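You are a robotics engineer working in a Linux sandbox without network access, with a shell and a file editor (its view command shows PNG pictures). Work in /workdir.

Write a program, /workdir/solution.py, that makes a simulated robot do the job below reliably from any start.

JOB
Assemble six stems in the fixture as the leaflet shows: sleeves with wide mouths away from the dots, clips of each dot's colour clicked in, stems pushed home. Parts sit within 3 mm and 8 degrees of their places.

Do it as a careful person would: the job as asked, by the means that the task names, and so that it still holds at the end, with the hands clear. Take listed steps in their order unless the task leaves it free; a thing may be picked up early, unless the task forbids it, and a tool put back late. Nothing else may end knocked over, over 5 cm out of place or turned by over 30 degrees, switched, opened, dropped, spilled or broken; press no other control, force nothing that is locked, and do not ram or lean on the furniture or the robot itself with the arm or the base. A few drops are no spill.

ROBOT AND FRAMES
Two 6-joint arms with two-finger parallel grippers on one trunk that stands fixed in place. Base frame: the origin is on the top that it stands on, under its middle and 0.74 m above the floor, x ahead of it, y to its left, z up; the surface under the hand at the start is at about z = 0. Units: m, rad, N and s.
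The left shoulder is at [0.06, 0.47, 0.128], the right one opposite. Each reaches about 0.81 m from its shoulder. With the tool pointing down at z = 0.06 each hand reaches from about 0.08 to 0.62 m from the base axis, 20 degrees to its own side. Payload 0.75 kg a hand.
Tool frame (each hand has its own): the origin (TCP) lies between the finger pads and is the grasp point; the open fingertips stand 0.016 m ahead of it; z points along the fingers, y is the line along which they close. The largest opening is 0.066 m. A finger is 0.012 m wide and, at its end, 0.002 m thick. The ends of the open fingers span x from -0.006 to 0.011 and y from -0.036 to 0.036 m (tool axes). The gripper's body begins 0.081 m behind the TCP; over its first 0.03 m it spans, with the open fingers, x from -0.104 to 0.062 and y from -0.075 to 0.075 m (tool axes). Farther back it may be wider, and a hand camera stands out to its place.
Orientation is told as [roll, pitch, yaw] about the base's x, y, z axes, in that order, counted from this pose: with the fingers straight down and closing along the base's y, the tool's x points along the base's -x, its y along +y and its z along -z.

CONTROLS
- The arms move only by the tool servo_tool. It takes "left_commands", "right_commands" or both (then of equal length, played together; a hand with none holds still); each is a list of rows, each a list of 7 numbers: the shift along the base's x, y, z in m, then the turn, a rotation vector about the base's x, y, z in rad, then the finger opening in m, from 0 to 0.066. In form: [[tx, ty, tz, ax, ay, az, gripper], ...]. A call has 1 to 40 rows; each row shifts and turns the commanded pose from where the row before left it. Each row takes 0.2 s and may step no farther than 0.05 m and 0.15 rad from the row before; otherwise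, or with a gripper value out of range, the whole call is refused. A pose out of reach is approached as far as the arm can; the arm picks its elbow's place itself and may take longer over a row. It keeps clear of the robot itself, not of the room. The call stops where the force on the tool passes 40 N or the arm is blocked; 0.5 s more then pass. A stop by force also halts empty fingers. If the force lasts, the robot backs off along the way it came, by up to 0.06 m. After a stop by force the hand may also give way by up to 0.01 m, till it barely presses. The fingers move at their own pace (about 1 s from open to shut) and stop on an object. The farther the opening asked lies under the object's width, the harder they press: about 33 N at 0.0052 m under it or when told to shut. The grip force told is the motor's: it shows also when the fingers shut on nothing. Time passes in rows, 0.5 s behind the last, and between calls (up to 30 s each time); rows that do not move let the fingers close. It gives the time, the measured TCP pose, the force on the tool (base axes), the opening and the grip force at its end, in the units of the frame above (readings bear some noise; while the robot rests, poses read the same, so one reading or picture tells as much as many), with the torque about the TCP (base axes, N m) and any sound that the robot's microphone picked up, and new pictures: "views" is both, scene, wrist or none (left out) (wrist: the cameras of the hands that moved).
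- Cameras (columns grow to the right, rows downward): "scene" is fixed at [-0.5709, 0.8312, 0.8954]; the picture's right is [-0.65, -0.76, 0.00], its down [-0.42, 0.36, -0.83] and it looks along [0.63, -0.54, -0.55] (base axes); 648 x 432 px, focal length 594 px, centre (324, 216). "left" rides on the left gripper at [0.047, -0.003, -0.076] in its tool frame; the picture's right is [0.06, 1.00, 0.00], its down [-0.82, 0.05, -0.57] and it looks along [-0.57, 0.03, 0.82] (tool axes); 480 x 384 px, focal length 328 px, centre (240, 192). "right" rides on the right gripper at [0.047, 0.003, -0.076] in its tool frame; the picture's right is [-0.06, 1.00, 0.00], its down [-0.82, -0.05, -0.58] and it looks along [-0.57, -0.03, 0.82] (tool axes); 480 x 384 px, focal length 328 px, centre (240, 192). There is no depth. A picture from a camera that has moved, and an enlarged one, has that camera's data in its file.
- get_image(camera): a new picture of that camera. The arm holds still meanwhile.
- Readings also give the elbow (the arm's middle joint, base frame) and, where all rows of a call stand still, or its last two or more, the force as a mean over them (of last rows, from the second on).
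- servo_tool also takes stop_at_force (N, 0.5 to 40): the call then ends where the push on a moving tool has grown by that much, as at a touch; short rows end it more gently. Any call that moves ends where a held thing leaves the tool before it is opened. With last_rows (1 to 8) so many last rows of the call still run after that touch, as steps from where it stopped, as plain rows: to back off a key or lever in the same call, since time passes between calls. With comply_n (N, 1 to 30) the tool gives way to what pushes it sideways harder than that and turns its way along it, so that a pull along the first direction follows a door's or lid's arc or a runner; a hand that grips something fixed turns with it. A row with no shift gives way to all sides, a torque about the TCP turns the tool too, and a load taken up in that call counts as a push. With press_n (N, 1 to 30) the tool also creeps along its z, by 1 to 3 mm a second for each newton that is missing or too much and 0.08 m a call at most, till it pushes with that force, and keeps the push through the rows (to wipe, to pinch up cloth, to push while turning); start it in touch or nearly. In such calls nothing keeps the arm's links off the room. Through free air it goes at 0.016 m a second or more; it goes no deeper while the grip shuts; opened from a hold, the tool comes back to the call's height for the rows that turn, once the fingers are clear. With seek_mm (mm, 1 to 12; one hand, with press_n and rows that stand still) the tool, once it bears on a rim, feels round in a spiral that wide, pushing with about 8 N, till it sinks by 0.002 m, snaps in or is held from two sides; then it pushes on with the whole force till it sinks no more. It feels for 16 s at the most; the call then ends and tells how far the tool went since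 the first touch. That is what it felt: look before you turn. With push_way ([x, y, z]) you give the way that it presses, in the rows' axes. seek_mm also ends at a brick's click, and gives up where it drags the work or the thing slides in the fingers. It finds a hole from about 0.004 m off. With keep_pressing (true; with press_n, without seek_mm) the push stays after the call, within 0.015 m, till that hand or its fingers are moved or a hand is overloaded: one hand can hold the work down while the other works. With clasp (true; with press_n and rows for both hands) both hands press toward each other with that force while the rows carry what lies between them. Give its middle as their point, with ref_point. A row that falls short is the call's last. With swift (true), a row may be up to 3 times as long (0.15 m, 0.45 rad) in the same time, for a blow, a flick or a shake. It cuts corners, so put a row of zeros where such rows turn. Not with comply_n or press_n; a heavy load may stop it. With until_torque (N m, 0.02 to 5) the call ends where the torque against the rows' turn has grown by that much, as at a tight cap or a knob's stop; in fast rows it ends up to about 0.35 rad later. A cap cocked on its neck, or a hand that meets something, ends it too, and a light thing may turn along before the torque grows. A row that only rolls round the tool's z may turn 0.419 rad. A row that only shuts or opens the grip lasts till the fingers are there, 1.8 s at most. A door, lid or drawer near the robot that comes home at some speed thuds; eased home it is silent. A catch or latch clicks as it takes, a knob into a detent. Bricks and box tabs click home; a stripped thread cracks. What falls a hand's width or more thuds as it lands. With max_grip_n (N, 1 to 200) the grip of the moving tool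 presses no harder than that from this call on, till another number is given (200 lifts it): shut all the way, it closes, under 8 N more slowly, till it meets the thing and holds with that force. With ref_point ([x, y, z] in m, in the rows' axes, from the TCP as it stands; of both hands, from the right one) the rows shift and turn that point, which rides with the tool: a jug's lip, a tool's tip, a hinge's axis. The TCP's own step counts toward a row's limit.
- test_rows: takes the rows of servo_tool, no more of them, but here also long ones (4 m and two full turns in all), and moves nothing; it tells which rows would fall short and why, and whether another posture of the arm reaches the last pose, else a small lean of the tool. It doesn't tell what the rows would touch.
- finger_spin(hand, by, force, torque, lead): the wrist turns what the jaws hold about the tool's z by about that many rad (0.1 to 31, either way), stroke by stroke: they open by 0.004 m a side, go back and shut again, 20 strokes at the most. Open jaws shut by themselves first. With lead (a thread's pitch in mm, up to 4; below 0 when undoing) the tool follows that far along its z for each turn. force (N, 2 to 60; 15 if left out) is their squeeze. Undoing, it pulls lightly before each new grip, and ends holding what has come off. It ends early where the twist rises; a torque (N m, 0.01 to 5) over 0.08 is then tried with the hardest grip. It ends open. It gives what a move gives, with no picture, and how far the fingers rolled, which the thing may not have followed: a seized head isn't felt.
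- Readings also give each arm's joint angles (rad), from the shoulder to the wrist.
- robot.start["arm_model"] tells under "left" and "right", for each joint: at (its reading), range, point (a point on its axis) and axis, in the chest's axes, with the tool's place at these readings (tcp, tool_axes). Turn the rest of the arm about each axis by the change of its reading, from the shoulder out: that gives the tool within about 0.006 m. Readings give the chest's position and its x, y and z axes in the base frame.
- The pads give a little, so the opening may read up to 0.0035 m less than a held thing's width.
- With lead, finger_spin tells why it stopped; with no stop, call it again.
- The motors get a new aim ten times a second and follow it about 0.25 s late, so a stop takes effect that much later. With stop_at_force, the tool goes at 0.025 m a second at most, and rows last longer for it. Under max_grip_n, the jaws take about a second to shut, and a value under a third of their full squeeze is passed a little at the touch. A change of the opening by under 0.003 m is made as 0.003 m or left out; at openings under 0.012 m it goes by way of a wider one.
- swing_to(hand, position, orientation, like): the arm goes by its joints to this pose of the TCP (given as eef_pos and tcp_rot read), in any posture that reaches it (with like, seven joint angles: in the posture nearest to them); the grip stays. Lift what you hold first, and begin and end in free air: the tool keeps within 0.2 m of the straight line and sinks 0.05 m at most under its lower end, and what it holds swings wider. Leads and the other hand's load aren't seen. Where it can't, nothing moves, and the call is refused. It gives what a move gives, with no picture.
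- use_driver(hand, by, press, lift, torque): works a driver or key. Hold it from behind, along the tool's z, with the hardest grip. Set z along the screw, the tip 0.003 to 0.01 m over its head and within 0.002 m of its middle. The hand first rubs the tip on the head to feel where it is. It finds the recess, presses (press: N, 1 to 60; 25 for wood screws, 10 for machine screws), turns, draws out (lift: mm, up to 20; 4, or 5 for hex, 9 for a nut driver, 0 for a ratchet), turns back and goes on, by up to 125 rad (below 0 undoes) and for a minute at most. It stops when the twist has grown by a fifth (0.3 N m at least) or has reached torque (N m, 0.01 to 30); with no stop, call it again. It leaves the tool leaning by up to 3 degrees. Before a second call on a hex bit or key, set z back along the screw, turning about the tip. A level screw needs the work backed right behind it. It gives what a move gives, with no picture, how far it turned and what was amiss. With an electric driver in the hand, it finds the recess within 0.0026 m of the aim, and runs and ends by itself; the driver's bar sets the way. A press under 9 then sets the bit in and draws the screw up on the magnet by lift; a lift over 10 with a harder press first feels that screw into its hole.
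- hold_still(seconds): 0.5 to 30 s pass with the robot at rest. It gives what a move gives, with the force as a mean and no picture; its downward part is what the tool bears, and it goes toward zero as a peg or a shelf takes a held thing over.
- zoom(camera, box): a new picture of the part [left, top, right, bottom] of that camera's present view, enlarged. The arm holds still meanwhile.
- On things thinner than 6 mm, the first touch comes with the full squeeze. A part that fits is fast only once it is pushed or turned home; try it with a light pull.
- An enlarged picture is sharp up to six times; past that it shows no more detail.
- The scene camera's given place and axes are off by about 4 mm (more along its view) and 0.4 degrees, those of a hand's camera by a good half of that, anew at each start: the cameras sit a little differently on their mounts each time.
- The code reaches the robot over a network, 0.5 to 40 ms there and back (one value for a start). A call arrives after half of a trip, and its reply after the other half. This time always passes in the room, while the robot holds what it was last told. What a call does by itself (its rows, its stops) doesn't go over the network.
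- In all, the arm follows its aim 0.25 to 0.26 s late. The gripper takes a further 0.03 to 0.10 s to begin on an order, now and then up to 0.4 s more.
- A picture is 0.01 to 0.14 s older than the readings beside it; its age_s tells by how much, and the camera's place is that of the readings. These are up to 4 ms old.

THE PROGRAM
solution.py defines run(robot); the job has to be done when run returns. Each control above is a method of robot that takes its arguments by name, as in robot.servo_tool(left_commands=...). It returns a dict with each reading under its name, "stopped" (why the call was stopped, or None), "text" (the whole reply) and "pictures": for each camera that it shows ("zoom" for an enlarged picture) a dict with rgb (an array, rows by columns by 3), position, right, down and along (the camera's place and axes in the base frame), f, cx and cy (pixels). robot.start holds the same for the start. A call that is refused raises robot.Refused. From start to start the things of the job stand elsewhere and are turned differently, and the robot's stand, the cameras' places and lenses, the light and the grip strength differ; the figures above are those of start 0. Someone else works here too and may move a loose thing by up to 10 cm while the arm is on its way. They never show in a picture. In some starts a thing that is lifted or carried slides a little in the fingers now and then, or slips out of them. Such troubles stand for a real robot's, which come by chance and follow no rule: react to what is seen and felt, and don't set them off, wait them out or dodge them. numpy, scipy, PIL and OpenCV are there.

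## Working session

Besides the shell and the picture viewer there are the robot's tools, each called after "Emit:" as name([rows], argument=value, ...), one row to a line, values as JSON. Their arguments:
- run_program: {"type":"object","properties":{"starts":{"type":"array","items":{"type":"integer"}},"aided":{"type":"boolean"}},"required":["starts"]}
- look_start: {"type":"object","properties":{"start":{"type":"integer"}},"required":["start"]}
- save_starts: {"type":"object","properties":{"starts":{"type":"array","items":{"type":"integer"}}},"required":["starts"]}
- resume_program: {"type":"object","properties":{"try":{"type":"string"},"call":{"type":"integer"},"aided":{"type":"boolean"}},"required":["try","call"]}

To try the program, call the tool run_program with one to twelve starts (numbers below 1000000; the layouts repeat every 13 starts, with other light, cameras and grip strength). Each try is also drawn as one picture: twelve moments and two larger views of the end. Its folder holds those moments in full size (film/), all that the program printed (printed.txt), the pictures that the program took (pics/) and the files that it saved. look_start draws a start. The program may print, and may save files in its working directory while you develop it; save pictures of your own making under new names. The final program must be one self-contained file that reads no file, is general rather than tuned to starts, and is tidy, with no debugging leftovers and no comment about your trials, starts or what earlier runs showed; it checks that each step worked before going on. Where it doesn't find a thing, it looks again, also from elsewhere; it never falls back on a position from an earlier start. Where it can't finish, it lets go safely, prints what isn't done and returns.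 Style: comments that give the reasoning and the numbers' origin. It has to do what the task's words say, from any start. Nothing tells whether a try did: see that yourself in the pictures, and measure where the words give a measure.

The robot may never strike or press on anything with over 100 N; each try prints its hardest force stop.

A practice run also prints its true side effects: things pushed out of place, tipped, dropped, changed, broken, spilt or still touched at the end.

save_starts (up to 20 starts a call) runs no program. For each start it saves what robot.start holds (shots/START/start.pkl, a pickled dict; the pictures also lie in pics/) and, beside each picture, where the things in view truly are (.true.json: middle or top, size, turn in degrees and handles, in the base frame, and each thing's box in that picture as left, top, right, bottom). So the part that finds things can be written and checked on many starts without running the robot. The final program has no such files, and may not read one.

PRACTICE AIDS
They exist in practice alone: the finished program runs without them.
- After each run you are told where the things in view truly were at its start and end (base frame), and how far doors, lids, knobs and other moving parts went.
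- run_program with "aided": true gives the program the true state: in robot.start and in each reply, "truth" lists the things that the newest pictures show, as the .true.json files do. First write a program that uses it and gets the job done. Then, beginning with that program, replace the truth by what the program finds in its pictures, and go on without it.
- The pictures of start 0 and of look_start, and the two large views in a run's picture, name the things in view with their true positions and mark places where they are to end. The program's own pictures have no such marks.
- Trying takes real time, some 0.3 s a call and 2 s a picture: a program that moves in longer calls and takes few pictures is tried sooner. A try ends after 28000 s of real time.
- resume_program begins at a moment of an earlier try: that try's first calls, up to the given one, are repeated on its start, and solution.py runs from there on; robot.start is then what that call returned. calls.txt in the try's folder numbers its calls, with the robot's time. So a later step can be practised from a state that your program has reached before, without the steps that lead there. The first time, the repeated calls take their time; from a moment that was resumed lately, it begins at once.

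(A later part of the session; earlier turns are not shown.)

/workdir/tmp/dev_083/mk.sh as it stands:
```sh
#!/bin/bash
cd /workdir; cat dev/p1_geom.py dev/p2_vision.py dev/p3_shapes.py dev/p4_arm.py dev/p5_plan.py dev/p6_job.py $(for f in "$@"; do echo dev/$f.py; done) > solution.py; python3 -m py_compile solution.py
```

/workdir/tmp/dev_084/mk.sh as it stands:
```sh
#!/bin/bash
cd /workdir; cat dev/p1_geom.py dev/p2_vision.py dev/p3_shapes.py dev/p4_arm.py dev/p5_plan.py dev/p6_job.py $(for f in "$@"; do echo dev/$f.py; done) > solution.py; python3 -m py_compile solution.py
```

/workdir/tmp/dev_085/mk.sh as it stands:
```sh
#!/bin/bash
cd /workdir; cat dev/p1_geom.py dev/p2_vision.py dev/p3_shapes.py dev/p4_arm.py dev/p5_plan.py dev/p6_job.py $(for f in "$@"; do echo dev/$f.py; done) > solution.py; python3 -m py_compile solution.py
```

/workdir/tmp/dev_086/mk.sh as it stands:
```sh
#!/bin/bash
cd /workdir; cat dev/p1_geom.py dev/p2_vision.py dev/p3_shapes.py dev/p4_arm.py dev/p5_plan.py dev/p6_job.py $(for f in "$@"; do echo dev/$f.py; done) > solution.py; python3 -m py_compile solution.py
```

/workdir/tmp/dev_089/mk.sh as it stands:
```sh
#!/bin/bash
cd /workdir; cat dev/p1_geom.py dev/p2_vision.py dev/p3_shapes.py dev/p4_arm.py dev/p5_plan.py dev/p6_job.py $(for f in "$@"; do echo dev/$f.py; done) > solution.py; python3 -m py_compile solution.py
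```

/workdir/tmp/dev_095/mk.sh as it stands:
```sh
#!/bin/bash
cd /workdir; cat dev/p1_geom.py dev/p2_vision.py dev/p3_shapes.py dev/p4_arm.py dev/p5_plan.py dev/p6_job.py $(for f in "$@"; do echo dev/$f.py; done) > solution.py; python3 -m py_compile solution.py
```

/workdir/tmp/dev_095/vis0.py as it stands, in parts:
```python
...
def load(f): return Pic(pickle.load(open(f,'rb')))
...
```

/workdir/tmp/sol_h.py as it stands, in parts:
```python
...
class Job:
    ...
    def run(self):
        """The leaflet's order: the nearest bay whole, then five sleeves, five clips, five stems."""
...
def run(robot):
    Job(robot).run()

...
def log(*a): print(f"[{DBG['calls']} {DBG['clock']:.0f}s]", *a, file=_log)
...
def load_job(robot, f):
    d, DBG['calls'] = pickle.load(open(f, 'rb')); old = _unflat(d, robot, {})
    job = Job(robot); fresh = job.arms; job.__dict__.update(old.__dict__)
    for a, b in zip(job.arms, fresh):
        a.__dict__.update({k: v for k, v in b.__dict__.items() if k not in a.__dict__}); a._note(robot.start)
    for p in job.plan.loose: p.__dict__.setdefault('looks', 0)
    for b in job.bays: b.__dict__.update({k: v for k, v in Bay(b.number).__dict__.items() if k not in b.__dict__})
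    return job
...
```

```bash
cd /workdir; cat > dev/x31.py <<'E'

def main(robot):
    job = load_job(robot, '/workdir/runs/095_start505/ck/check2.pkl'); job.prepare = lambda: None; job.run()
E
dev/mk.sh hooks x31; sed -n '1128,1133p' runs/095_start505/calls.txt; grep -n "^\[113[0-3] " runs/095_start505/log.txt | cut -c1-150 | head
```

```text
1128 1962.9 s servo_tool
1129 1964.2 s servo_tool
1130 1964.2 s get_image
1131 1968.3 s servo_tool
1132 1969.6 s servo_tool
1133 1969.6 s get_image
4526:[1130 1964s]    match fix pic1130 score 0.74 n 454 d [-0.3 -0.1 -0.1 -0.1  0.1 -0.1] wh 0.72 m 244 0.35s
4527:[1130 1964s]   located (0.0,0.0,0.0|0.0,0.0,0.0) score 0.74 hand (28.5,72.8,91.9|0.2,-20.3,-90.1)
4528:[1130 1964s]    match sleeve pic1130 score 0.60 n 273 d [ 0.2  0.4  0.3  1.  -0.2 -0.5] wh 1.00 m 98.5 0.60s
4529:[1130 1964s]    match sleeve pic1130 score 0.54 n 263 d [-0.   0.6 -0.5 23.8  0.9 -0.4] wh 1.00 m 72.7 0.59s
4530:[1130 1964s]    match sleeve pic1130 score 0.52 n 255 d [ -0.2  -0.3  -1.5 -16.7  -1.2   0.6] wh 1.00 m 67.6 0.56s
4531:[1130 1964s]   located (24.4,-0.2,42.8|1.0,-0.2,-90.5) score 0.60 hand (28.5,72.8,91.9|0.2,-20.3,-90.1)
4532:[1130 1964s]    match stem pic1130 score 0.62 n 142 d [ 0.6 -0.3  0.   0.4  0.   0.1] wh 1.00 m 54.2 0.26s
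4533:[1130 1964s]   located (23.8,-33.4,40.3|0.4,0.0,-90.4) score 0.62 hand (28.5,72.8,91.9|0.2,-20.3,-90.1)
4534:[1130 1964s] CHECKPOINT check2 1130
4535:[1130 1964s] STEP last check 2 real 1515s
```

Emit:
resume_program(try="095_start505", call=1130)

```text
start 505: the program ran to its end; ended at 1968 s after 1 calls; force stops 0; side effects: none; picture: runs/096_start505/film.png
truly, at the start (base frame, m): large grey sleeve middle [0.286, -0.317, 0.013], turned -89.0 degrees; thick orange stem middle [0.12, 0.106, 0.006], turned -109.0 degrees; large grey sleeve middle [0.424, -0.494, 0.013], turned 14.0 degrees; thick orange stem middle [0.139, 0.348, 0.006], turned -1.0 degrees; large grey sleeve middle [0.314, -0.17, 0.013], turned 106.0 degrees; thick orange stem middle [0.298, 0.337, 0.006], turned -89.0 degrees; large grey sleeve middle [0.412, -0.265, 0.013], turned -111.0 degrees; thick orange stem middle [0.376, 0.203, 0.006], turned -83.0 degrees; large grey sleeve middle [0.112, -0.124, 0.013], turned -170.0 degrees; thick orange stem middle [0.489, 0.347, 0.006], turned -96.0 degrees; large grey sleeve middle [0.538, -0.356, 0.013], turned -140.0 degrees; thick orange stem middle [0.439, 0.307, 0.006], turned -91.0 degrees; clip board middle [0.202, -0.318, 0.008], turned -89.0 degrees; cordless inspection lamp middle [0.051, 0.739, 0.238], turned -145.0 degrees
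truly, at the end (base frame, m): large grey sleeve middle [0.291, 0.002, 0.043], turned -90.0 degrees; thick orange stem middle [0.196, -0.031, 0.04], turned -90.0 degrees; large grey sleeve middle [0.243, 0.001, 0.043], turned -90.0 degrees; thick orange stem middle [0.436, -0.031, 0.04], turned -90.0 degrees; large grey sleeve middle [0.387, 0.001, 0.043], turned -90.0 degrees; thick orange stem middle [0.29, -0.026, 0.04], turned -90.0 degrees; large grey sleeve middle [0.339, 0.001, 0.043], turned -90.0 degrees; thick orange stem middle [0.242, -0.031, 0.04], turned -90.0 degrees; large grey sleeve middle [0.196, 0.001, 0.043], turned -90.0 degrees; thick orange stem middle [0.388, -0.031, 0.04], turned -90.0 degrees; large grey sleeve middle [0.435, 0.001, 0.043], turned -90.0 degrees; thick orange stem middle [0.339, -0.031, 0.04], turned -90.0 degrees; blue clip middle [0.339, -0.002, 0.055], turned -90.0 degrees; green clip middle [0.291, -0.001, 0.055], turned -93.0 degrees; green clip middle [0.387, -0.002, 0.055], turned -91.0 degrees; clip board middle [0.202, -0.318, 0.008], turned -89.0 degrees
Giving up: Can't get local object 'main.<locals>.<lambda>'.
Not done: bay 1 (last check), bay 2 (last check), bay 3 (last check).
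```

```bash
cd /workdir; cat > dev/x31.py <<'E'

def main(robot):
    job = load_job(robot, '/workdir/runs/095_start505/ck/check2.pkl'); Job.prepare = lambda s: None; job.run()
E
dev/mk.sh hooks x31
```

```text
(no output)
```

Emit:
resume_program(try="095_start505", call=1130)

```text
start 505: the program ran to its end; ended at 2063 s after 54 calls; force stops 0; side effects: none; picture: runs/097_start505/film.png
truly, at the start (base frame, m): large grey sleeve middle [0.286, -0.317, 0.013], turned -89.0 degrees; thick orange stem middle [0.12, 0.106, 0.006], turned -109.0 degrees; large grey sleeve middle [0.424, -0.494, 0.013], turned 14.0 degrees; thick orange stem middle [0.139, 0.348, 0.006], turned -1.0 degrees; large grey sleeve middle [0.314, -0.17, 0.013], turned 106.0 degrees; thick orange stem middle [0.298, 0.337, 0.006], turned -89.0 degrees; large grey sleeve middle [0.412, -0.265, 0.013], turned -111.0 degrees; thick orange stem middle [0.376, 0.203, 0.006], turned -83.0 degrees; large grey sleeve middle [0.112, -0.124, 0.013], turned -170.0 degrees; thick orange stem middle [0.489, 0.347, 0.006], turned -96.0 degrees; large grey sleeve middle [0.538, -0.356, 0.013], turned -140.0 degrees; thick orange stem middle [0.439, 0.307, 0.006], turned -91.0 degrees; clip board middle [0.202, -0.318, 0.008], turned -89.0 degrees; cordless inspection lamp middle [0.051, 0.739, 0.238], turned -145.0 degrees
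truly, at the end (base frame, m): large grey sleeve middle [0.291, 0.001, 0.043], turned -90.0 degrees; thick orange stem middle [0.196, -0.031, 0.04], turned -90.0 degrees; large grey sleeve middle [0.243, 0.001, 0.043], turned -90.0 degrees; thick orange stem middle [0.436, -0.031, 0.04], turned -90.0 degrees; large grey sleeve middle [0.387, 0.001, 0.043], turned -90.0 degrees; thick orange stem middle [0.291, -0.031, 0.04], turned -90.0 degrees; large grey sleeve middle [0.339, 0.001, 0.043], turned -90.0 degrees; thick orange stem middle [0.242, -0.031, 0.04], turned -90.0 degrees; large grey sleeve middle [0.196, 0.001, 0.043], turned -90.0 degrees; thick orange stem middle [0.388, -0.031, 0.04], turned -90.0 degrees; large grey sleeve middle [0.435, 0.001, 0.043], turned -90.0 degrees; thick orange stem middle [0.339, -0.031, 0.04], turned -90.0 degrees; blue clip middle [0.339, -0.002, 0.055], turned -90.0 degrees; green clip middle [0.291, -0.002, 0.055], turned -93.0 degrees; green clip middle [0.387, -0.002, 0.055], turned -91.0 degrees; clip board middle [0.202, -0.318, 0.008], turned -89.0 degrees
All six stems are assembled.
```

```bash
cd /workdir; grep "MISHAP\|STEP\|match stem" runs/097_start505/log.txt | cut -c1-130; python - <<'E'
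import re,cv2,numpy as np,pickle
L=open('/workdir/runs/097_start505/log.txt').read()
ns=[int(x) for x in re.findall(r'match stem pic(\d+)',L)][:8]
T=[]
for n in ns:
    d=pickle.load(open(f'/workdir/runs/097_start505/o/{n}.pkl','rb')); im=cv2.imdecode(d['png'],1)[...,::-1].copy(); cv2.putText(im,str(n),(5,20),0,.6,(0,255,255),2); T.append(cv2.convertScaleAbs(im[:300,40:440],alpha=1.3))
while len(T)<8: T.append(np.zeros_like(T[0]))
cv2.imwrite('/workdir/tmp/a.png',np.vstack([np.hstack(T[:4]),np.hstack(T[4:])]))
E
dev/mk.sh; cp solution.py tmp/final_d.py; awk 'length>130' solution.py | wc -l; python -m pyflakes solution.py 2>&1 | head; diff tmp/final_c.py tmp/final_d.py | wc -l
```

```text
[1130 0s] STEP last check 2 real 0s
[1133 1967s]    match stem pic1133 score 0.57 n 144 d [-1.9 -0.  -0.3  0.7  0.2 -1. ] wh 1.00 m 46.8 0.27s
[1143 1982s]    match stem pic1143 score 0.62 n 140 d [-1.9 -2.1 -0.3  0.6  0.2  0. ] wh 1.00 m 52.1 0.21s
[1165 2022s]    match stem pic1165 score 0.68 n 140 d [ 0.5 -0.7 -0.2  0.8  0.3  0.2] wh 1.00 m 63.5 0.21s
[1168 2028s]    match stem pic1168 score 0.66 n 138 d [ 0.5 -0.5 -0.1  0.7  0.2  0.4] wh 1.00 m 59 0.21s
[1168 2028s] STEP last check 1 real 31s
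[1171 2033s]    match stem pic1171 score 0.69 n 142 d [ 0.4 -0.4 -0.2 -1.   0.3  0.3] wh 1.00 m 66.1 0.29s
[1171 2033s] STEP last check 0 real 35s
[1174 2038s]    match stem pic1174 score 0.61 n 140 d [ 0.3  0.4 -0.3  0.5  0.3  0.5] wh 1.00 m 51.8 0.25s
[1174 2038s] STEP last check 5 real 40s
[1177 2045s]    match stem pic1177 score 0.63 n 142 d [ 0.4  0.7 -0.   0.3  0.1 -0.3] wh 1.00 m 56.7 0.23s
[1177 2045s] STEP last check 4 real 44s
[1180 2050s]    match stem pic1180 score 0.63 n 146 d [ 0.4  1.2 -0.2  2.3  0.3  0.2] wh 1.00 m 57.2 0.30s
[1180 2050s] STEP last check 3 real 48s
[1183 2056s]    match stem pic1183 score 0.62 n 146 d [ 0.6 -0.2 -0.2  2.8  0.4  0.2] wh 1.00 m 54.3 0.31s
0
python3.13: No module named pyflakes
26
```

View /workdir/tmp/a.png

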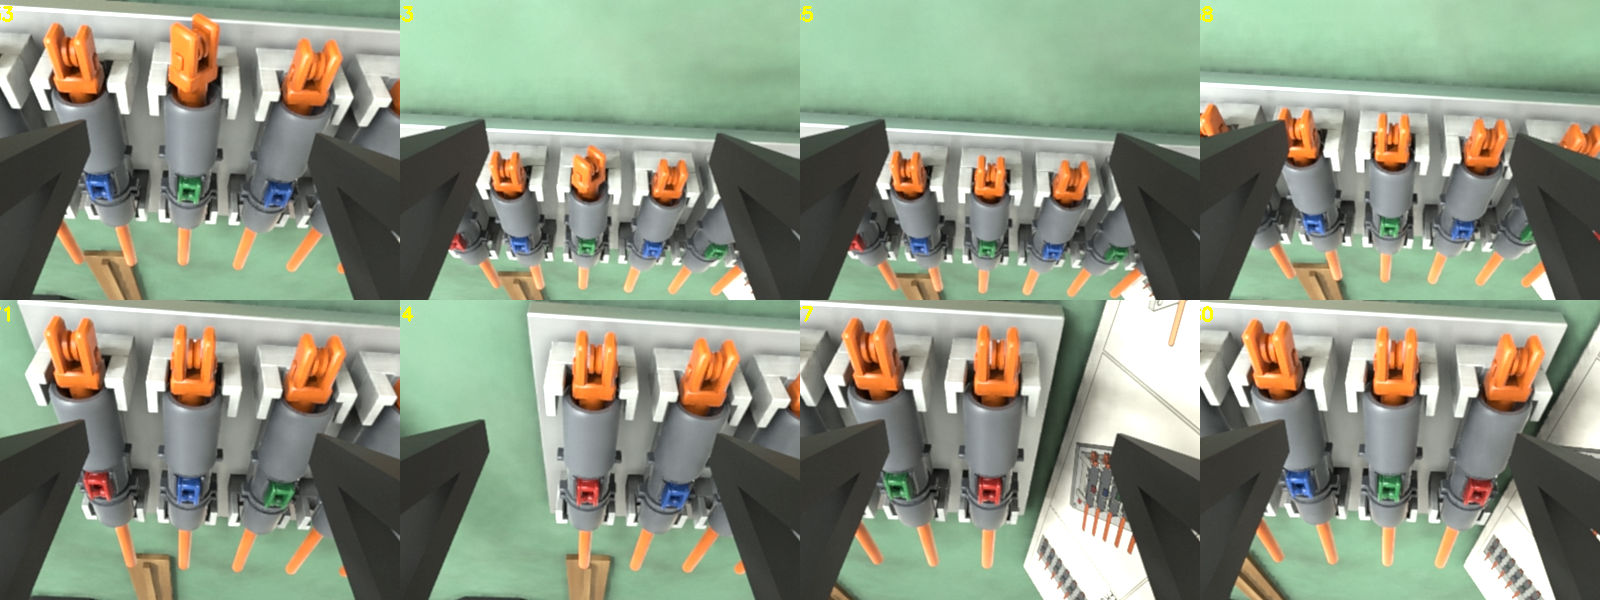

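Emit:
run_program(starts=[524,525,526,527,528,529,530,531,532,533,534,535])

```text
start 524: the program ran to its end; ended at 1203 s after 823 calls; force stops 0; side effects: none; picture: runs/098_start524/film.png
truly, at the start (base frame, m): large grey sleeve middle [0.272, -0.191, 0.013], turned -84.0 degrees; thick orange stem middle [0.206, 0.293, 0.006], turned -91.0 degrees; large grey sleeve middle [0.0, -0.272, 0.013], turned 98.0 degrees; thick orange stem middle [0.245, 0.305, 0.006], turned -90.0 degrees; large grey sleeve middle [0.494, -0.407, 0.013], turned 162.0 degrees; thick orange stem middle [0.097, 0.195, 0.006], turned 130.0 degrees; large grey sleeve middle [0.405, -0.497, 0.013], turned -14.0 degrees; thick orange stem middle [0.312, 0.252, 0.006], turned -93.0 degrees; large grey sleeve middle [0.389, -0.231, 0.013], turned -32.0 degrees; thick orange stem middle [0.374, 0.32, 0.006], turned -95.0 degrees; large grey sleeve middle [0.294, -0.335, 0.013], turned 179.0 degrees; thick orange stem middle [0.483, 0.374, 0.006], turned 114.0 degrees; red clip middle [0.183, -0.178, 0.02], turned -93.0 degrees; blue clip middle [0.179, -0.253, 0.02], turned -93.0 degrees; blue clip middle [0.177, -0.291, 0.02], turned -93.0 degrees; red clip middle [0.181, -0.216, 0.02], turned -93.0 degrees
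truly, at the end (base frame, m): large grey sleeve middle [0.387, 0.001, 0.043], turned -90.0 degrees; thick orange stem middle [0.387, -0.031, 0.04], turned -90.0 degrees; large grey sleeve middle [0.435, 0.001, 0.043], turned -90.0 degrees; thick orange stem middle [0.194, -0.031, 0.04], turned -90.0 degrees; large grey sleeve middle [0.338, 0.001, 0.043], turned -90.0 degrees; thick orange stem middle [0.435, -0.031, 0.04], turned -90.0 degrees; large grey sleeve middle [0.195, 0.001, 0.043], turned -90.0 degrees; thick orange stem middle [0.339, -0.031, 0.04], turned -90.0 degrees; large grey sleeve middle [0.292, 0.001, 0.043], turned -90.0 degrees; thick orange stem middle [0.291, -0.031, 0.04], turned -90.0 degrees; large grey sleeve middle [0.244, 0.001, 0.043], turned -90.0 degrees; thick orange stem middle [0.243, -0.031, 0.04], turned -90.0 degrees; red clip middle [0.435, -0.002, 0.055], turned -90.0 degrees; blue clip middle [0.338, -0.002, 0.055], turned -88.0 degrees; green clip middle [0.292, -0.002, 0.055], turned -91.0 degrees; blue clip middle [0.244, -0.002, 0.055], turned -92.0 degrees
All six stems are assembled.

start 525: the program ran to its end; ended at 1183 s after 832 calls; force stops 0; side effects: none; picture: runs/098_start525/film.png
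truly, at the start (base frame, m): large grey sleeve middle [0.366, -0.23, 0.013], turned -104.0 degrees; thick orange stem middle [0.153, 0.221, 0.006], turned -61.0 degrees; large grey sleeve middle [0.311, -0.489, 0.013], turned 24.0 degrees; thick orange stem middle [0.271, 0.249, 0.006], turned -100.0 degrees; large grey sleeve middle [0.263, -0.361, 0.013], turned 73.0 degrees; thick orange stem middle [0.551, 0.349, 0.006], turned 43.0 degrees; large grey sleeve middle [0.333, -0.357, 0.013], turned -93.0 degrees; thick orange stem middle [0.335, 0.223, 0.006], turned -96.0 degrees; large grey sleeve middle [0.458, -0.407, 0.013], turned 95.0 degrees; thick orange stem middle [0.391, 0.304, 0.006], turned -87.0 degrees; large grey sleeve middle [0.497, -0.279, 0.013], turned 176.0 degrees; thick orange stem middle [0.43, 0.306, 0.006], turned -90.0 degrees; red clip middle [0.187, -0.164, 0.02], turned -100.0 degrees; blue clip middle [0.173, -0.239, 0.02], turned -100.0 degrees; green clip middle [0.16, -0.314, 0.02], turned -100.0 degrees; blue clip middle [0.167, -0.276, 0.02], turned -100.0 degrees
truly, at the end (base frame, m): large grey sleeve middle [0.436, 0.001, 0.043], turned -90.0 degrees; thick orange stem middle [0.435, -0.032, 0.04], turned -90.0 degrees; large grey sleeve middle [0.291, 0.001, 0.043], turned -90.0 degrees; thick orange stem middle [0.194, -0.031, 0.04], turned -90.0 degrees; large grey sleeve middle [0.243, 0.001, 0.043], turned -90.0 degrees; thick orange stem middle [0.243, -0.031, 0.04], turned -90.0 degrees; large grey sleeve middle [0.34, 0.001, 0.043], turned -90.0 degrees; thick orange stem middle [0.387, -0.031, 0.04], turned -90.0 degrees; large grey sleeve middle [0.387, 0.001, 0.043], turned -90.0 degrees; thick orange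 stem middle [0.34, -0.031, 0.04], turned -90.0 degrees; large grey sleeve middle [0.195, 0.001, 0.043], turned -90.0 degrees; thick orange stem middle [0.291, -0.031, 0.04], turned -90.0 degrees; red clip middle [0.195, -0.002, 0.055], turned -89.0 degrees; blue clip middle [0.34, -0.002, 0.055], turned -91.0 degrees; green clip middle [0.291, -0.002, 0.055], turned -90.0 degrees; blue clip middle [0.243, -0.002, 0.055], turned -91.0 degrees
Bay 4: the stem is stuck.
All six stems are assembled.

start 526: the program ran to its end; ended at 1320 s after 876 calls; force stops 0; side effects: none; picture: runs/098_start526/film.png
truly, at the start (base frame, m): large grey sleeve middle [0.097, -0.259, 0.013], turned -104.0 degrees; thick orange stem middle [0.121, 0.318, 0.006], turned -147.0 degrees; large grey sleeve middle [0.241, -0.484, 0.013], turned 41.0 degrees; thick orange stem middle [0.143, 0.177, 0.006], turned 8.0 degrees; large grey sleeve middle [0.084, -0.012, 0.013], turned -95.0 degrees; thick orange stem middle [0.29, 0.297, 0.006], turned -91.0 degrees; large grey sleeve middle [0.327, -0.377, 0.013], turned 5.0 degrees; thick orange stem middle [0.34, 0.246, 0.006], turned -83.0 degrees; large grey sleeve middle [0.6, -0.348, 0.013], turned 52.0 degrees; thick orange stem middle [0.385, 0.297, 0.006], turned -89.0 degrees; large grey sleeve middle [0.419, -0.268, 0.013], turned 85.0 degrees; thick orange stem middle [0.453, 0.244, 0.006], turned -90.0 degrees; clip board middle [0.215, -0.249, 0.008], turned -88.0 degrees; cordless inspection lamp middle [0.05, 0.739, 0.238], turned -145.0 degrees
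truly, at the end (base frame, m): large grey sleeve middle [0.436, 0.001, 0.043], turned -90.0 degrees; thick orange stem middle [0.435, -0.031, 0.04], turned -90.0 degrees; large grey sleeve middle [0.291, 0.001, 0.043], turned -90.0 degrees; thick orange stem middle [0.388, -0.031, 0.04], turned -90.0 degrees; large grey sleeve middle [0.195, 0.001, 0.043], turned -90.0 degrees; thick orange stem middle [0.292, -0.031, 0.04], turned -90.0 degrees; large grey sleeve middle [0.387, 0.001, 0.043], turned -90.0 degrees; thick orange stem middle [0.244, -0.031, 0.04], turned -90.0 degrees; large grey sleeve middle [0.243, 0.001, 0.043], turned -90.0 degrees; thick orange stem middle [0.34, -0.031, 0.04], turned -90.0 degrees; large grey sleeve middle [0.339, 0.001, 0.043], turned -90.0 degrees; thick orange stem middle [0.195, -0.031, 0.04], turned -90.0 degrees; red clip middle [0.195, -0.002, 0.055], turned -90.0 degrees; blue clip middle [0.243, -0.002, 0.055], turned -89.0 degrees; red clip middle [0.436, -0.002, 0.055], turned -91.0 degrees; clip board middle [0.215, -0.249, 0.008], turned -88.0 degrees
All six stems are assembled.

start 527: the program ran to its end; ended at 1269 s after 910 calls; force stops 0; side effects: none; picture: runs/098_start527/film.png
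truly, at the start (base frame, m): large grey sleeve middle [0.34, -0.191, 0.013], turned -87.0 degrees; thick orange stem middle [0.214, 0.333, 0.006], turned -96.0 degrees; large grey sleeve middle [0.303, -0.414, 0.013], turned 54.0 degrees; thick orange stem middle [0.147, 0.191, 0.006], turned -98.0 degrees; large grey sleeve middle [0.426, -0.428, 0.013], turned 1.0 degrees; thick orange stem middle [0.292, 0.357, 0.006], turned -86.0 degrees; large grey sleeve middle [-0.004, -0.236, 0.013], turned 74.0 degrees; thick orange stem middle [0.34, 0.399, 0.006], turned -94.0 degrees; large grey sleeve middle [0.432, -0.166, 0.013], turned -64.0 degrees; thick orange stem middle [0.385, 0.297, 0.006], turned -89.0 degrees; large grey sleeve middle [0.473, -0.281, 0.013], turned -168.0 degrees; thick orange stem middle [0.489, 0.413, 0.006], turned -91.0 degrees; red clip middle [0.211, -0.206, 0.02], turned -96.0 degrees; blue clip middle [0.202, -0.281, 0.02], turned -96.0 degrees; green clip middle [0.194, -0.357, 0.02], turned -96.0 degrees; blue clip middle [0.198, -0.319, 0.02], turned -96.0 degrees
truly, at the end (base frame, m): large grey sleeve middle [0.387, 0.001, 0.043], turned -90.0 degrees; thick orange stem middle [0.435, -0.031, 0.04], turned -89.0 degrees; large grey sleeve middle [0.291, 0.001, 0.043], turned -90.0 degrees; thick orange stem middle [0.196, -0.031, 0.04], turned -90.0 degrees; large grey sleeve middle [0.244, 0.001, 0.043], turned -90.0 degrees; thick orange stem middle [0.387, -0.031, 0.04], turned -90.0 degrees; large grey sleeve middle [0.435, 0.001, 0.043], turned -90.0 degrees; thick orange stem middle [0.29, -0.031, 0.04], turned -90.0 degrees; large grey sleeve middle [0.196, 0.001, 0.043], turned -90.0 degrees; thick orange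 stem middle [0.34, -0.031, 0.04], turned -90.0 degrees; large grey sleeve middle [0.34, 0.001, 0.043], turned -90.0 degrees; thick orange stem middle [0.244, -0.031, 0.04], turned -90.0 degrees; red clip middle [0.435, -0.002, 0.055], turned -90.0 degrees; blue clip middle [0.34, -0.002, 0.055], turned -94.0 degrees; green clip middle [0.387, -0.002, 0.055], turned -91.0 degrees; blue clip middle [0.244, -0.002, 0.055], turned -89.0 degrees
Bay 3: the clip has not clicked in.
All six stems are assembled.

start 528: the program ran to its end; ended at 1280 s after 865 calls; force stops 0; side effects: none; picture: runs/098_start528/film.png
truly, at the start (base frame, m): large grey sleeve middle [0.124, -0.053, 0.013], turned -92.0 degrees; thick orange stem middle [0.063, 0.258, 0.006], turned 161.0 degrees; large grey sleeve middle [0.513, -0.408, 0.013], turned 169.0 degrees; thick orange stem middle [0.483, 0.341, 0.006], turned 94.0 degrees; large grey sleeve middle [0.233, -0.137, 0.013], turned 1.0 degrees; thick orange stem middle [0.258, 0.307, 0.006], turned 86.0 degrees; large grey sleeve middle [0.412, -0.297, 0.013], turned -10.0 degrees; thick orange stem middle [0.352, 0.381, 0.006], turned -80.0 degrees; large grey sleeve middle [0.365, -0.173, 0.013], turned 132.0 degrees; thick orange stem middle [0.242, 0.121, 0.006], turned -167.0 degrees; large grey sleeve middle [-0.014, -0.213, 0.013], turned -111.0 degrees; thick orange stem middle [0.421, 0.288, 0.006], turned -90.0 degrees; clip board middle [0.211, -0.293, 0.008], turned -87.0 degrees; cordless inspection lamp middle [0.051, 0.739, 0.238], turned -145.0 degrees
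truly, at the end (base frame, m): large grey sleeve middle [0.243, 0.001, 0.043], turned -90.0 degrees; thick orange stem middle [0.291, -0.031, 0.04], turned -90.0 degrees; large grey sleeve middle [0.34, 0.001, 0.043], turned -90.0 degrees; thick orange stem middle [0.243, -0.031, 0.04], turned -90.0 degrees; large grey sleeve middle [0.196, 0.001, 0.043], turned -90.0 degrees; thick orange stem middle [0.436, -0.032, 0.04], turned -90.0 degrees; large grey sleeve middle [0.292, 0.001, 0.043], turned -90.0 degrees; thick orange stem middle [0.388, -0.031, 0.04], turned -90.0 degrees; large grey sleeve middle [0.388, 0.001, 0.043], turned -90.0 degrees; thick orange stem middle [0.196, -0.031, 0.04], turned -90.0 degrees; large grey sleeve middle [0.436, 0.001, 0.043], turned -90.0 degrees; thick orange stem middle [0.34, -0.031, 0.04], turned -90.0 degrees; red clip middle [0.196, -0.002, 0.055], turned -91.0 degrees; blue clip middle [0.34, -0.002, 0.055], turned -90.0 degrees; green clip middle [0.292, -0.002, 0.055], turned -91.0 degrees; blue clip middle [0.243, -0.002, 0.055], turned -90.0 degrees
Bay 3: the right arm did not get there.
Bay 3: the stem is stuck.
All six stems are assembled.

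start 529: the program ran to its end; ended at 1555 s after 1059 calls; force stops 0; side effects: none; picture: runs/098_start529/film.png
truly, at the start (base frame, m): large grey sleeve middle [0.327, -0.224, 0.013], turned -85.0 degrees; thick orange stem middle [0.268, 0.287, 0.006], turned -93.0 degrees; large grey sleeve middle [0.479, -0.308, 0.013], turned 93.0 degrees; thick orange stem middle [0.078, 0.176, 0.006], turned -110.0 degrees; large grey sleeve middle [0.433, -0.175, 0.013], turned 3.0 degrees; thick orange stem middle [0.338, 0.295, 0.006], turned -75.0 degrees; large grey sleeve middle [0.069, -0.139, 0.013], turned -172.0 degrees; thick orange stem middle [0.287, 0.117, 0.006], turned -169.0 degrees; large grey sleeve middle [0.581, -0.301, 0.013], turned -158.0 degrees; thick orange stem middle [0.457, 0.25, 0.006], turned -83.0 degrees; large grey sleeve middle [0.493, -0.45, 0.013], turned -60.0 degrees; thick orange stem middle [0.564, 0.396, 0.006], turned -67.0 degrees; red clip middle [0.255, -0.173, 0.02], turned -93.0 degrees; blue clip middle [0.251, -0.249, 0.02], turned -93.0 degrees; green clip middle [0.247, -0.325, 0.02], turned -93.0 degrees; red clip middle [0.253, -0.211, 0.02], turned -93.0 degrees
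truly, at the end (base frame, m): large grey sleeve middle [0.485, 0.001, 0.043], turned -90.0 degrees; thick orange stem middle [0.291, -0.031, 0.04], turned -90.0 degrees; large grey sleeve middle [0.438, 0.001, 0.043], turned -90.0 degrees; thick orange stem middle [0.485, -0.031, 0.04], turned -90.0 degrees; large grey sleeve middle [0.388, 0.001, 0.043], turned -90.0 degrees; thick orange stem middle [0.438, -0.031, 0.04], turned -90.0 degrees; large grey sleeve middle [0.245, 0.001, 0.043], turned -90.0 degrees; thick orange stem middle [0.246, -0.031, 0.04], turned -90.0 degrees; large grey sleeve middle [0.292, 0.001, 0.043], turned -90.0 degrees; thick orange stem middle [0.388, -0.031, 0.04], turned -90.0 degrees; large grey sleeve middle [0.341, 0.001, 0.043], turned -90.0 degrees; thick orange stem middle [0.341, -0.031, 0.04], turned -90.0 degrees; red clip middle [0.245, -0.002, 0.055], turned -91.0 degrees; blue clip middle [0.388, -0.002, 0.055], turned -91.0 degrees; green clip middle [0.341, -0.002, 0.055], turned -89.0 degrees; blue clip middle [0.292, -0.002, 0.055], turned -90.0 degrees
Bay 3: the sleeve has slipped out.
Bay 3: no sleeve can be taken.
Bay 3: the sleeve has slipped out.
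All six stems are assembled.

start 530: the program ran to its end; ended at 1685 s after 1096 calls; force stops 1, the hardest at 44 N; side effects: none; picture: runs/098_start530/film.png
truly, at the start (base frame, m): large grey sleeve middle [0.437, -0.165, 0.013], turned 161.0 degrees; thick orange stem middle [0.165, 0.208, 0.006], turned -171.0 degrees; large grey sleeve middle [0.443, -0.481, 0.013], turned 164.0 degrees; thick orange stem middle [0.18, 0.32, 0.006], turned -170.0 degrees; large grey sleeve middle [0.577, -0.33, 0.013], turned 145.0 degrees; thick orange stem middle [0.352, 0.216, 0.006], turned -88.0 degrees; large grey sleeve middle [0.332, -0.372, 0.013], turned -23.0 degrees; thick orange stem middle [0.61, 0.337, 0.006], turned -61.0 degrees; large grey sleeve middle [0.378, -0.253, 0.013], turned -3.0 degrees; thick orange stem middle [0.425, 0.277, 0.006], turned -79.0 degrees; large grey sleeve middle [0.259, -0.463, 0.013], turned -7.0 degrees; thick orange stem middle [0.491, 0.27, 0.006], turned -87.0 degrees; clip board middle [0.171, -0.3, 0.008], turned -80.0 degrees
truly, at the end (base frame, m): large grey sleeve middle [0.246, 0.001, 0.043], turned -90.0 degrees; thick orange stem middle [0.437, -0.032, 0.04], turned -90.0 degrees; large grey sleeve middle [0.293, 0.001, 0.043], turned -90.0 degrees; thick orange stem middle [0.246, -0.031, 0.04], turned -90.0 degrees; large grey sleeve middle [0.39, 0.001, 0.043], turned -90.0 degrees; thick orange stem middle [0.294, -0.031, 0.04], turned -90.0 degrees; large grey sleeve middle [0.486, 0.001, 0.043], turned -90.0 degrees; thick orange stem middle [0.486, -0.032, 0.04], turned -90.0 degrees; large grey sleeve middle [0.436, 0.001, 0.043], turned -90.0 degrees; thick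 orange stem middle [0.389, -0.031, 0.04], turned -90.0 degrees; large grey sleeve middle [0.341, 0.001, 0.043], turned -90.0 degrees; thick orange stem middle [0.342, -0.031, 0.04], turned -90.0 degrees; red clip middle [0.486, -0.002, 0.055], turned -91.0 degrees; blue clip middle [0.293, -0.002, 0.055], turned -90.0 degrees; green clip middle [0.341, -0.002, 0.055], turned -89.0 degrees; blue clip middle [0.39, -0.002, 0.055], turned -91.0 degrees
Bay 6: the sleeve does not sit in its cradle.
Bay 6: the sleeve does not sit in its cradle.
Bay 4: the stem has slipped out.
Bay 4: the left arm was stopped.
Bay 4: the sleeve does not sit in its cradle.
Bay 4: the stem is not home.
All six stems are assembled.

start 531: the program ran to its end; ended at 1264 s after 873 calls; force stops 0; side effects: none; picture: runs/098_start531/film.png
truly, at the start (base frame, m): large grey sleeve middle [0.286, -0.317, 0.013], turned -89.0 degrees; thick orange stem middle [0.12, 0.106, 0.006], turned -109.0 degrees; large grey sleeve middle [0.424, -0.494, 0.013], turned 14.0 degrees; thick orange stem middle [0.139, 0.348, 0.006], turned -1.0 degrees; large grey sleeve middle [0.314, -0.17, 0.013], turned 106.0 degrees; thick orange stem middle [0.298, 0.337, 0.006], turned -89.0 degrees; large grey sleeve middle [0.412, -0.265, 0.013], turned -111.0 degrees; thick orange stem middle [0.376, 0.203, 0.006], turned -83.0 degrees; large grey sleeve middle [0.112, -0.124, 0.013], turned -170.0 degrees; thick orange stem middle [0.489, 0.347, 0.006], turned -96.0 degrees; large grey sleeve middle [0.538, -0.356, 0.013], turned -140.0 degrees; thick orange stem middle [0.439, 0.307, 0.006], turned -91.0 degrees; clip board middle [0.202, -0.318, 0.008], turned -89.0 degrees
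truly, at the end (base frame, m): large grey sleeve middle [0.291, 0.001, 0.043], turned -90.0 degrees; thick orange stem middle [0.196, -0.031, 0.04], turned -90.0 degrees; large grey sleeve middle [0.244, 0.001, 0.043], turned -90.0 degrees; thick orange stem middle [0.436, -0.032, 0.04], turned -90.0 degrees; large grey sleeve middle [0.34, 0.001, 0.043], turned -90.0 degrees; thick orange stem middle [0.242, -0.031, 0.04], turned -90.0 degrees; large grey sleeve middle [0.436, 0.001, 0.043], turned -90.0 degrees; thick orange stem middle [0.291, -0.031, 0.04], turned -90.0 degrees; large grey sleeve middle [0.196, 0.001, 0.043], turned -90.0 degrees; thick orange stem middle [0.388, -0.032, 0.04], turned -90.0 degrees; large grey sleeve middle [0.388, 0.001, 0.043], turned -90.0 degrees; thick orange stem middle [0.339, -0.031, 0.04], turned -90.0 degrees; red clip middle [0.436, -0.002, 0.055], turned -90.0 degrees; blue clip middle [0.244, -0.002, 0.055], turned -90.0 degrees; red clip middle [0.196, -0.002, 0.055], turned -92.0 degrees; clip board middle [0.202, -0.318, 0.008], turned -89.0 degrees
Bay 1: the right arm did not get there.
Bay 1: the right arm did not get there.
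All six stems are assembled.

start 532: the program ran to its end; ended at 1213 s after 834 calls; force stops 0; side effects: none; picture: runs/098_start532/film.png
truly, at the start (base frame, m): large grey sleeve middle [0.16, 0.09, 0.013], turned 22.0 degrees; thick orange stem middle [0.231, 0.296, 0.006], turned -92.0 degrees; thick orange stem middle [0.286, 0.333, 0.006], turned -87.0 degrees; large grey sleeve middle [0.442, -0.167, 0.013], turned 39.0 degrees; thick orange stem middle [0.131, 0.272, 0.006], turned -109.0 degrees; large grey sleeve middle [0.382, -0.389, 0.013], turned 80.0 degrees; thick orange stem middle [0.342, 0.348, 0.006], turned -94.0 degrees; large grey sleeve middle [0.515, -0.35, 0.013], turned 2.0 degrees; thick orange stem middle [0.419, 0.236, 0.006], turned -90.0 degrees; large grey sleeve middle [0.479, -0.439, 0.013], turned -148.0 degrees; thick orange stem middle [0.55, 0.424, 0.006], turned -7.0 degrees; cordless inspection lamp middle [0.1, 0.739, 0.238], turned -145.0 degrees; clip board middle [0.146, -0.231, 0.008], turned -73.0 degrees; cordless inspection lamp switch middle [0.103, 0.654, 0.032], slid to -0.0 (shut 0.0, open 0.002)
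truly, at the end (base frame, m): large grey sleeve middle [0.245, 0.001, 0.043], turned -90.0 degrees; thick orange stem middle [0.246, -0.031, 0.04], turned -90.0 degrees; large grey sleeve middle [0.486, 0.001, 0.043], turned -90.0 degrees; thick orange stem middle [0.294, -0.031, 0.04], turned -90.0 degrees; large grey sleeve middle [0.294, 0.001, 0.043], turned -90.0 degrees; thick orange stem middle [0.485, -0.031, 0.04], turned -90.0 degrees; large grey sleeve middle [0.438, 0.001, 0.043], turned -90.0 degrees; thick orange stem middle [0.438, -0.031, 0.04], turned -90.0 degrees; large grey sleeve middle [0.342, 0.001, 0.043], turned -90.0 degrees; thick orange stem middle [0.342, -0.031, 0.04], turned -90.0 degrees; large grey sleeve middle [0.389, 0.001, 0.043], turned -90.0 degrees; thick orange stem middle [0.389, -0.031, 0.04], turned -90.0 degrees; red clip middle [0.245, -0.002, 0.055], turned -90.0 degrees; blue clip middle [0.294, -0.002, 0.055], turned -90.0 degrees; red clip middle [0.486, -0.002, 0.055], turned -90.0 degrees; clip board middle [0.146, -0.231, 0.008], turned -73.0 degrees
truly, parts that move: cordless inspection lamp switch slides from 0 (shut) to 2 (open) mm: -0 at the start, -0 to -0 on the way, -0 at the end
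Bay 3: the right arm did not get there.
All six stems are assembled.

start 533: the program ran to its end; ended at 1271 s after 866 calls; force stops 0; side effects: none; picture: runs/098_start533/film.png
truly, at the start (base frame, m): large grey sleeve middle [0.15, -0.043, 0.013], turned -97.0 degrees; thick orange stem middle [0.12, 0.244, 0.006], turned -117.0 degrees; large grey sleeve middle [0.324, -0.347, 0.013], turned 94.0 degrees; thick orange stem middle [0.29, 0.396, 0.006], turned -93.0 degrees; large grey sleeve middle [0.423, -0.181, 0.013], turned 158.0 degrees; thick orange stem middle [0.339, 0.298, 0.006], turned -86.0 degrees; large grey sleeve middle [0.09, -0.271, 0.013], turned 151.0 degrees; thick orange stem middle [0.388, 0.274, 0.006], turned -94.0 degrees; large grey sleeve middle [0.515, -0.309, 0.013], turned -99.0 degrees; thick orange stem middle [0.432, 0.308, 0.006], turned -90.0 degrees; large grey sleeve middle [0.434, -0.407, 0.013], turned -80.0 degrees; thick orange stem middle [0.557, 0.338, 0.006], turned 38.0 degrees; clip board middle [0.25, -0.259, 0.008], turned -93.0 degrees; cordless inspection lamp middle [0.101, 0.739, 0.238], turned -145.0 degrees
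truly, at the end (base frame, m): large grey sleeve middle [0.246, 0.001, 0.043], turned -90.0 degrees; thick orange stem middle [0.485, -0.031, 0.04], turned -90.0 degrees; large grey sleeve middle [0.437, 0.001, 0.043], turned -90.0 degrees; thick orange stem middle [0.389, -0.031, 0.04], turned -90.0 degrees; large grey sleeve middle [0.389, 0.001, 0.043], turned -90.0 degrees; thick orange stem middle [0.437, -0.032, 0.04], turned -90.0 degrees; large grey sleeve middle [0.485, 0.001, 0.043], turned -90.0 degrees; thick orange stem middle [0.34, -0.031, 0.04], turned -90.0 degrees; large grey sleeve middle [0.294, 0.001, 0.043], turned -90.0 degrees; thick orange stem middle [0.294, -0.031, 0.04], turned -90.0 degrees; large grey sleeve middle [0.341, 0.001, 0.043], turned -90.0 degrees; thick orange stem middle [0.246, -0.031, 0.04], turned -90.0 degrees; red clip middle [0.246, -0.002, 0.055], turned -92.0 degrees; green clip middle [0.341, -0.002, 0.055], turned -90.0 degrees; blue clip middle [0.294, -0.002, 0.055], turned -89.0 degrees; red clip middle [0.485, -0.002, 0.055], turned -90.0 degrees
Bay 4: the stem has slipped out.
All six stems are assembled.

start 534: the program ran to its end; ended at 1123 s after 780 calls; force stops 0; side effects: none; picture: runs/098_start534/film.png
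truly, at the start (base frame, m): large grey sleeve middle [0.074, -0.227, 0.013], turned -80.0 degrees; thick orange stem middle [0.154, 0.187, 0.006], turned 85.0 degrees; large grey sleeve middle [0.488, -0.247, 0.013], turned 178.0 degrees; thick orange stem middle [0.256, 0.203, 0.006], turned -73.0 degrees; large grey sleeve middle [0.308, -0.311, 0.013], turned 91.0 degrees; thick orange stem middle [0.324, 0.309, 0.006], turned -88.0 degrees; large grey sleeve middle [0.451, -0.364, 0.013], turned -81.0 degrees; thick orange stem middle [0.372, 0.349, 0.006], turned -86.0 degrees; large grey sleeve middle [0.455, -0.14, 0.013], turned -10.0 degrees; thick orange stem middle [0.42, 0.225, 0.006], turned -92.0 degrees; large grey sleeve middle [0.246, -0.498, 0.013], turned -120.0 degrees; thick orange stem middle [0.598, 0.341, 0.006], turned -114.0 degrees; red clip middle [0.242, -0.184, 0.02], turned -92.0 degrees; blue clip middle [0.239, -0.26, 0.02], turned -92.0 degrees; red clip middle [0.24, -0.222, 0.02], turned -92.0 degrees; clip board middle [0.238, -0.279, 0.008], turned -92.0 degrees
truly, at the end (base frame, m): large grey sleeve middle [0.486, 0.001, 0.043], turned -90.0 degrees; thick orange stem middle [0.245, -0.031, 0.04], turned -90.0 degrees; large grey sleeve middle [0.341, 0.001, 0.043], turned -90.0 degrees; thick orange stem middle [0.294, -0.031, 0.04], turned -90.0 degrees; large grey sleeve middle [0.438, 0.001, 0.043], turned -90.0 degrees; thick orange stem middle [0.439, -0.032, 0.04], turned -90.0 degrees; large grey sleeve middle [0.39, 0.001, 0.043], turned -90.0 degrees; thick orange stem middle [0.39, -0.031, 0.04], turned -90.0 degrees; large grey sleeve middle [0.245, 0.001, 0.043], turned -90.0 degrees; thick orange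 stem middle [0.34, -0.031, 0.04], turned -90.0 degrees; large grey sleeve middle [0.293, 0.001, 0.043], turned -90.0 degrees; thick orange stem middle [0.486, -0.032, 0.04], turned -90.0 degrees; red clip middle [0.486, -0.002, 0.055], turned -91.0 degrees; blue clip middle [0.39, -0.002, 0.055], turned -88.0 degrees; green clip middle [0.341, -0.002, 0.055], turned -90.0 degrees; blue clip middle [0.293, -0.002, 0.055], turned -90.0 degrees
All six stems are assembled.

start 535: the program ran to its end; ended at 1460 s after 969 calls; force stops 0; side effects: none; picture: runs/098_start535/film.png
truly, at the start (base frame, m): large grey sleeve middle [0.073, -0.16, 0.013], turned 55.0 degrees; thick orange stem middle [0.043, 0.183, 0.006], turned -173.0 degrees; large grey sleeve middle [0.438, -0.38, 0.013], turned 99.0 degrees; thick orange stem middle [0.231, 0.299, 0.006], turned -88.0 degrees; large grey sleeve middle [0.361, -0.236, 0.013], turned 166.0 degrees; thick orange stem middle [0.272, 0.311, 0.006], turned -92.0 degrees; large grey sleeve middle [0.269, -0.23, 0.013], turned -86.0 degrees; thick orange stem middle [0.335, 0.272, 0.006], turned -91.0 degrees; large grey sleeve middle [0.3, -0.131, 0.013], turned 11.0 degrees; thick orange stem middle [0.174, 0.379, 0.006], turned -92.0 degrees; large grey sleeve middle [0.307, -0.378, 0.013], turned 96.0 degrees; thick orange stem middle [0.519, 0.357, 0.006], turned 52.0 degrees; clip board middle [0.207, -0.294, 0.008], turned -91.0 degrees; cordless inspection lamp middle [0.051, 0.739, 0.238], turned -145.0 degrees
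truly, at the end (base frame, m): large grey sleeve middle [0.243, 0.001, 0.043], turned -90.0 degrees; thick orange stem middle [0.243, -0.031, 0.04], turned -90.0 degrees; large grey sleeve middle [0.34, 0.001, 0.043], turned -90.0 degrees; thick orange stem middle [0.435, -0.031, 0.04], turned -90.0 degrees; large grey sleeve middle [0.435, 0.001, 0.043], turned -90.0 degrees; thick orange stem middle [0.195, -0.031, 0.04], turned -90.0 degrees; large grey sleeve middle [0.388, 0.001, 0.043], turned -90.0 degrees; thick orange stem middle [0.339, -0.031, 0.04], turned -90.0 degrees; large grey sleeve middle [0.195, 0.001, 0.043], turned -90.0 degrees; thick orange stem middle [0.389, -0.031, 0.04], turned -90.0 degrees; large grey sleeve middle [0.291, 0.001, 0.043], turned -90.0 degrees; thick orange stem middle [0.292, -0.031, 0.04], turned -90.0 degrees; red clip middle [0.435, -0.002, 0.055], turned -91.0 degrees; blue clip middle [0.243, -0.002, 0.055], turned -89.0 degrees; red clip middle [0.195, -0.002, 0.055], turned -88.0 degrees; clip board middle [0.207, -0.294, 0.008], turned -91.0 degrees
Bay 2: the sleeve has slipped out.
Bay 5: the sleeve does not sit in its cradle.
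Bay 6: the sleeve does not sit in its cradle.
Bay 6: the sleeve does not sit in its cradle.
Bay 5: the stem is stuck.
All six stems are assembled.
```

```bash
cd /workdir; cat tmp/endsheet2.py; python tmp/endsheet2.py 098 /workdir/tmp/s1.png 524 525 526 527; python tmp/endsheet2.py 098 /workdir/tmp/s2.png 528 529 530 531; python tmp/endsheet2.py 098 /workdir/tmp/s3.png 532 533 534 535; cmp solution.py tmp/final_d.py && echo same
```

```text
import sys,glob
from PIL import Image, ImageDraw
run=sys.argv[1]; starts=sys.argv[3:]
W,H=320,256
im=Image.new('RGB',(W*6,H*len(starts)))
for i,s in enumerate(starts):
    fs=sorted(glob.glob(f'runs/{run}_start{s}/pics/*_left.png'), key=lambda f:int(f.split('/')[-1].split('_')[0]))[-6:]
    for j,f in enumerate(fs):
        p=Image.open(f).convert('RGB').resize((W,H),Image.LANCZOS)
        ImageDraw.Draw(p).text((4,4),f'{s} {f.split("/")[-1]}',fill=(255,255,0))
        im.paste(p,(j*W,i*H))
im.save(sys.argv[2])
same
```

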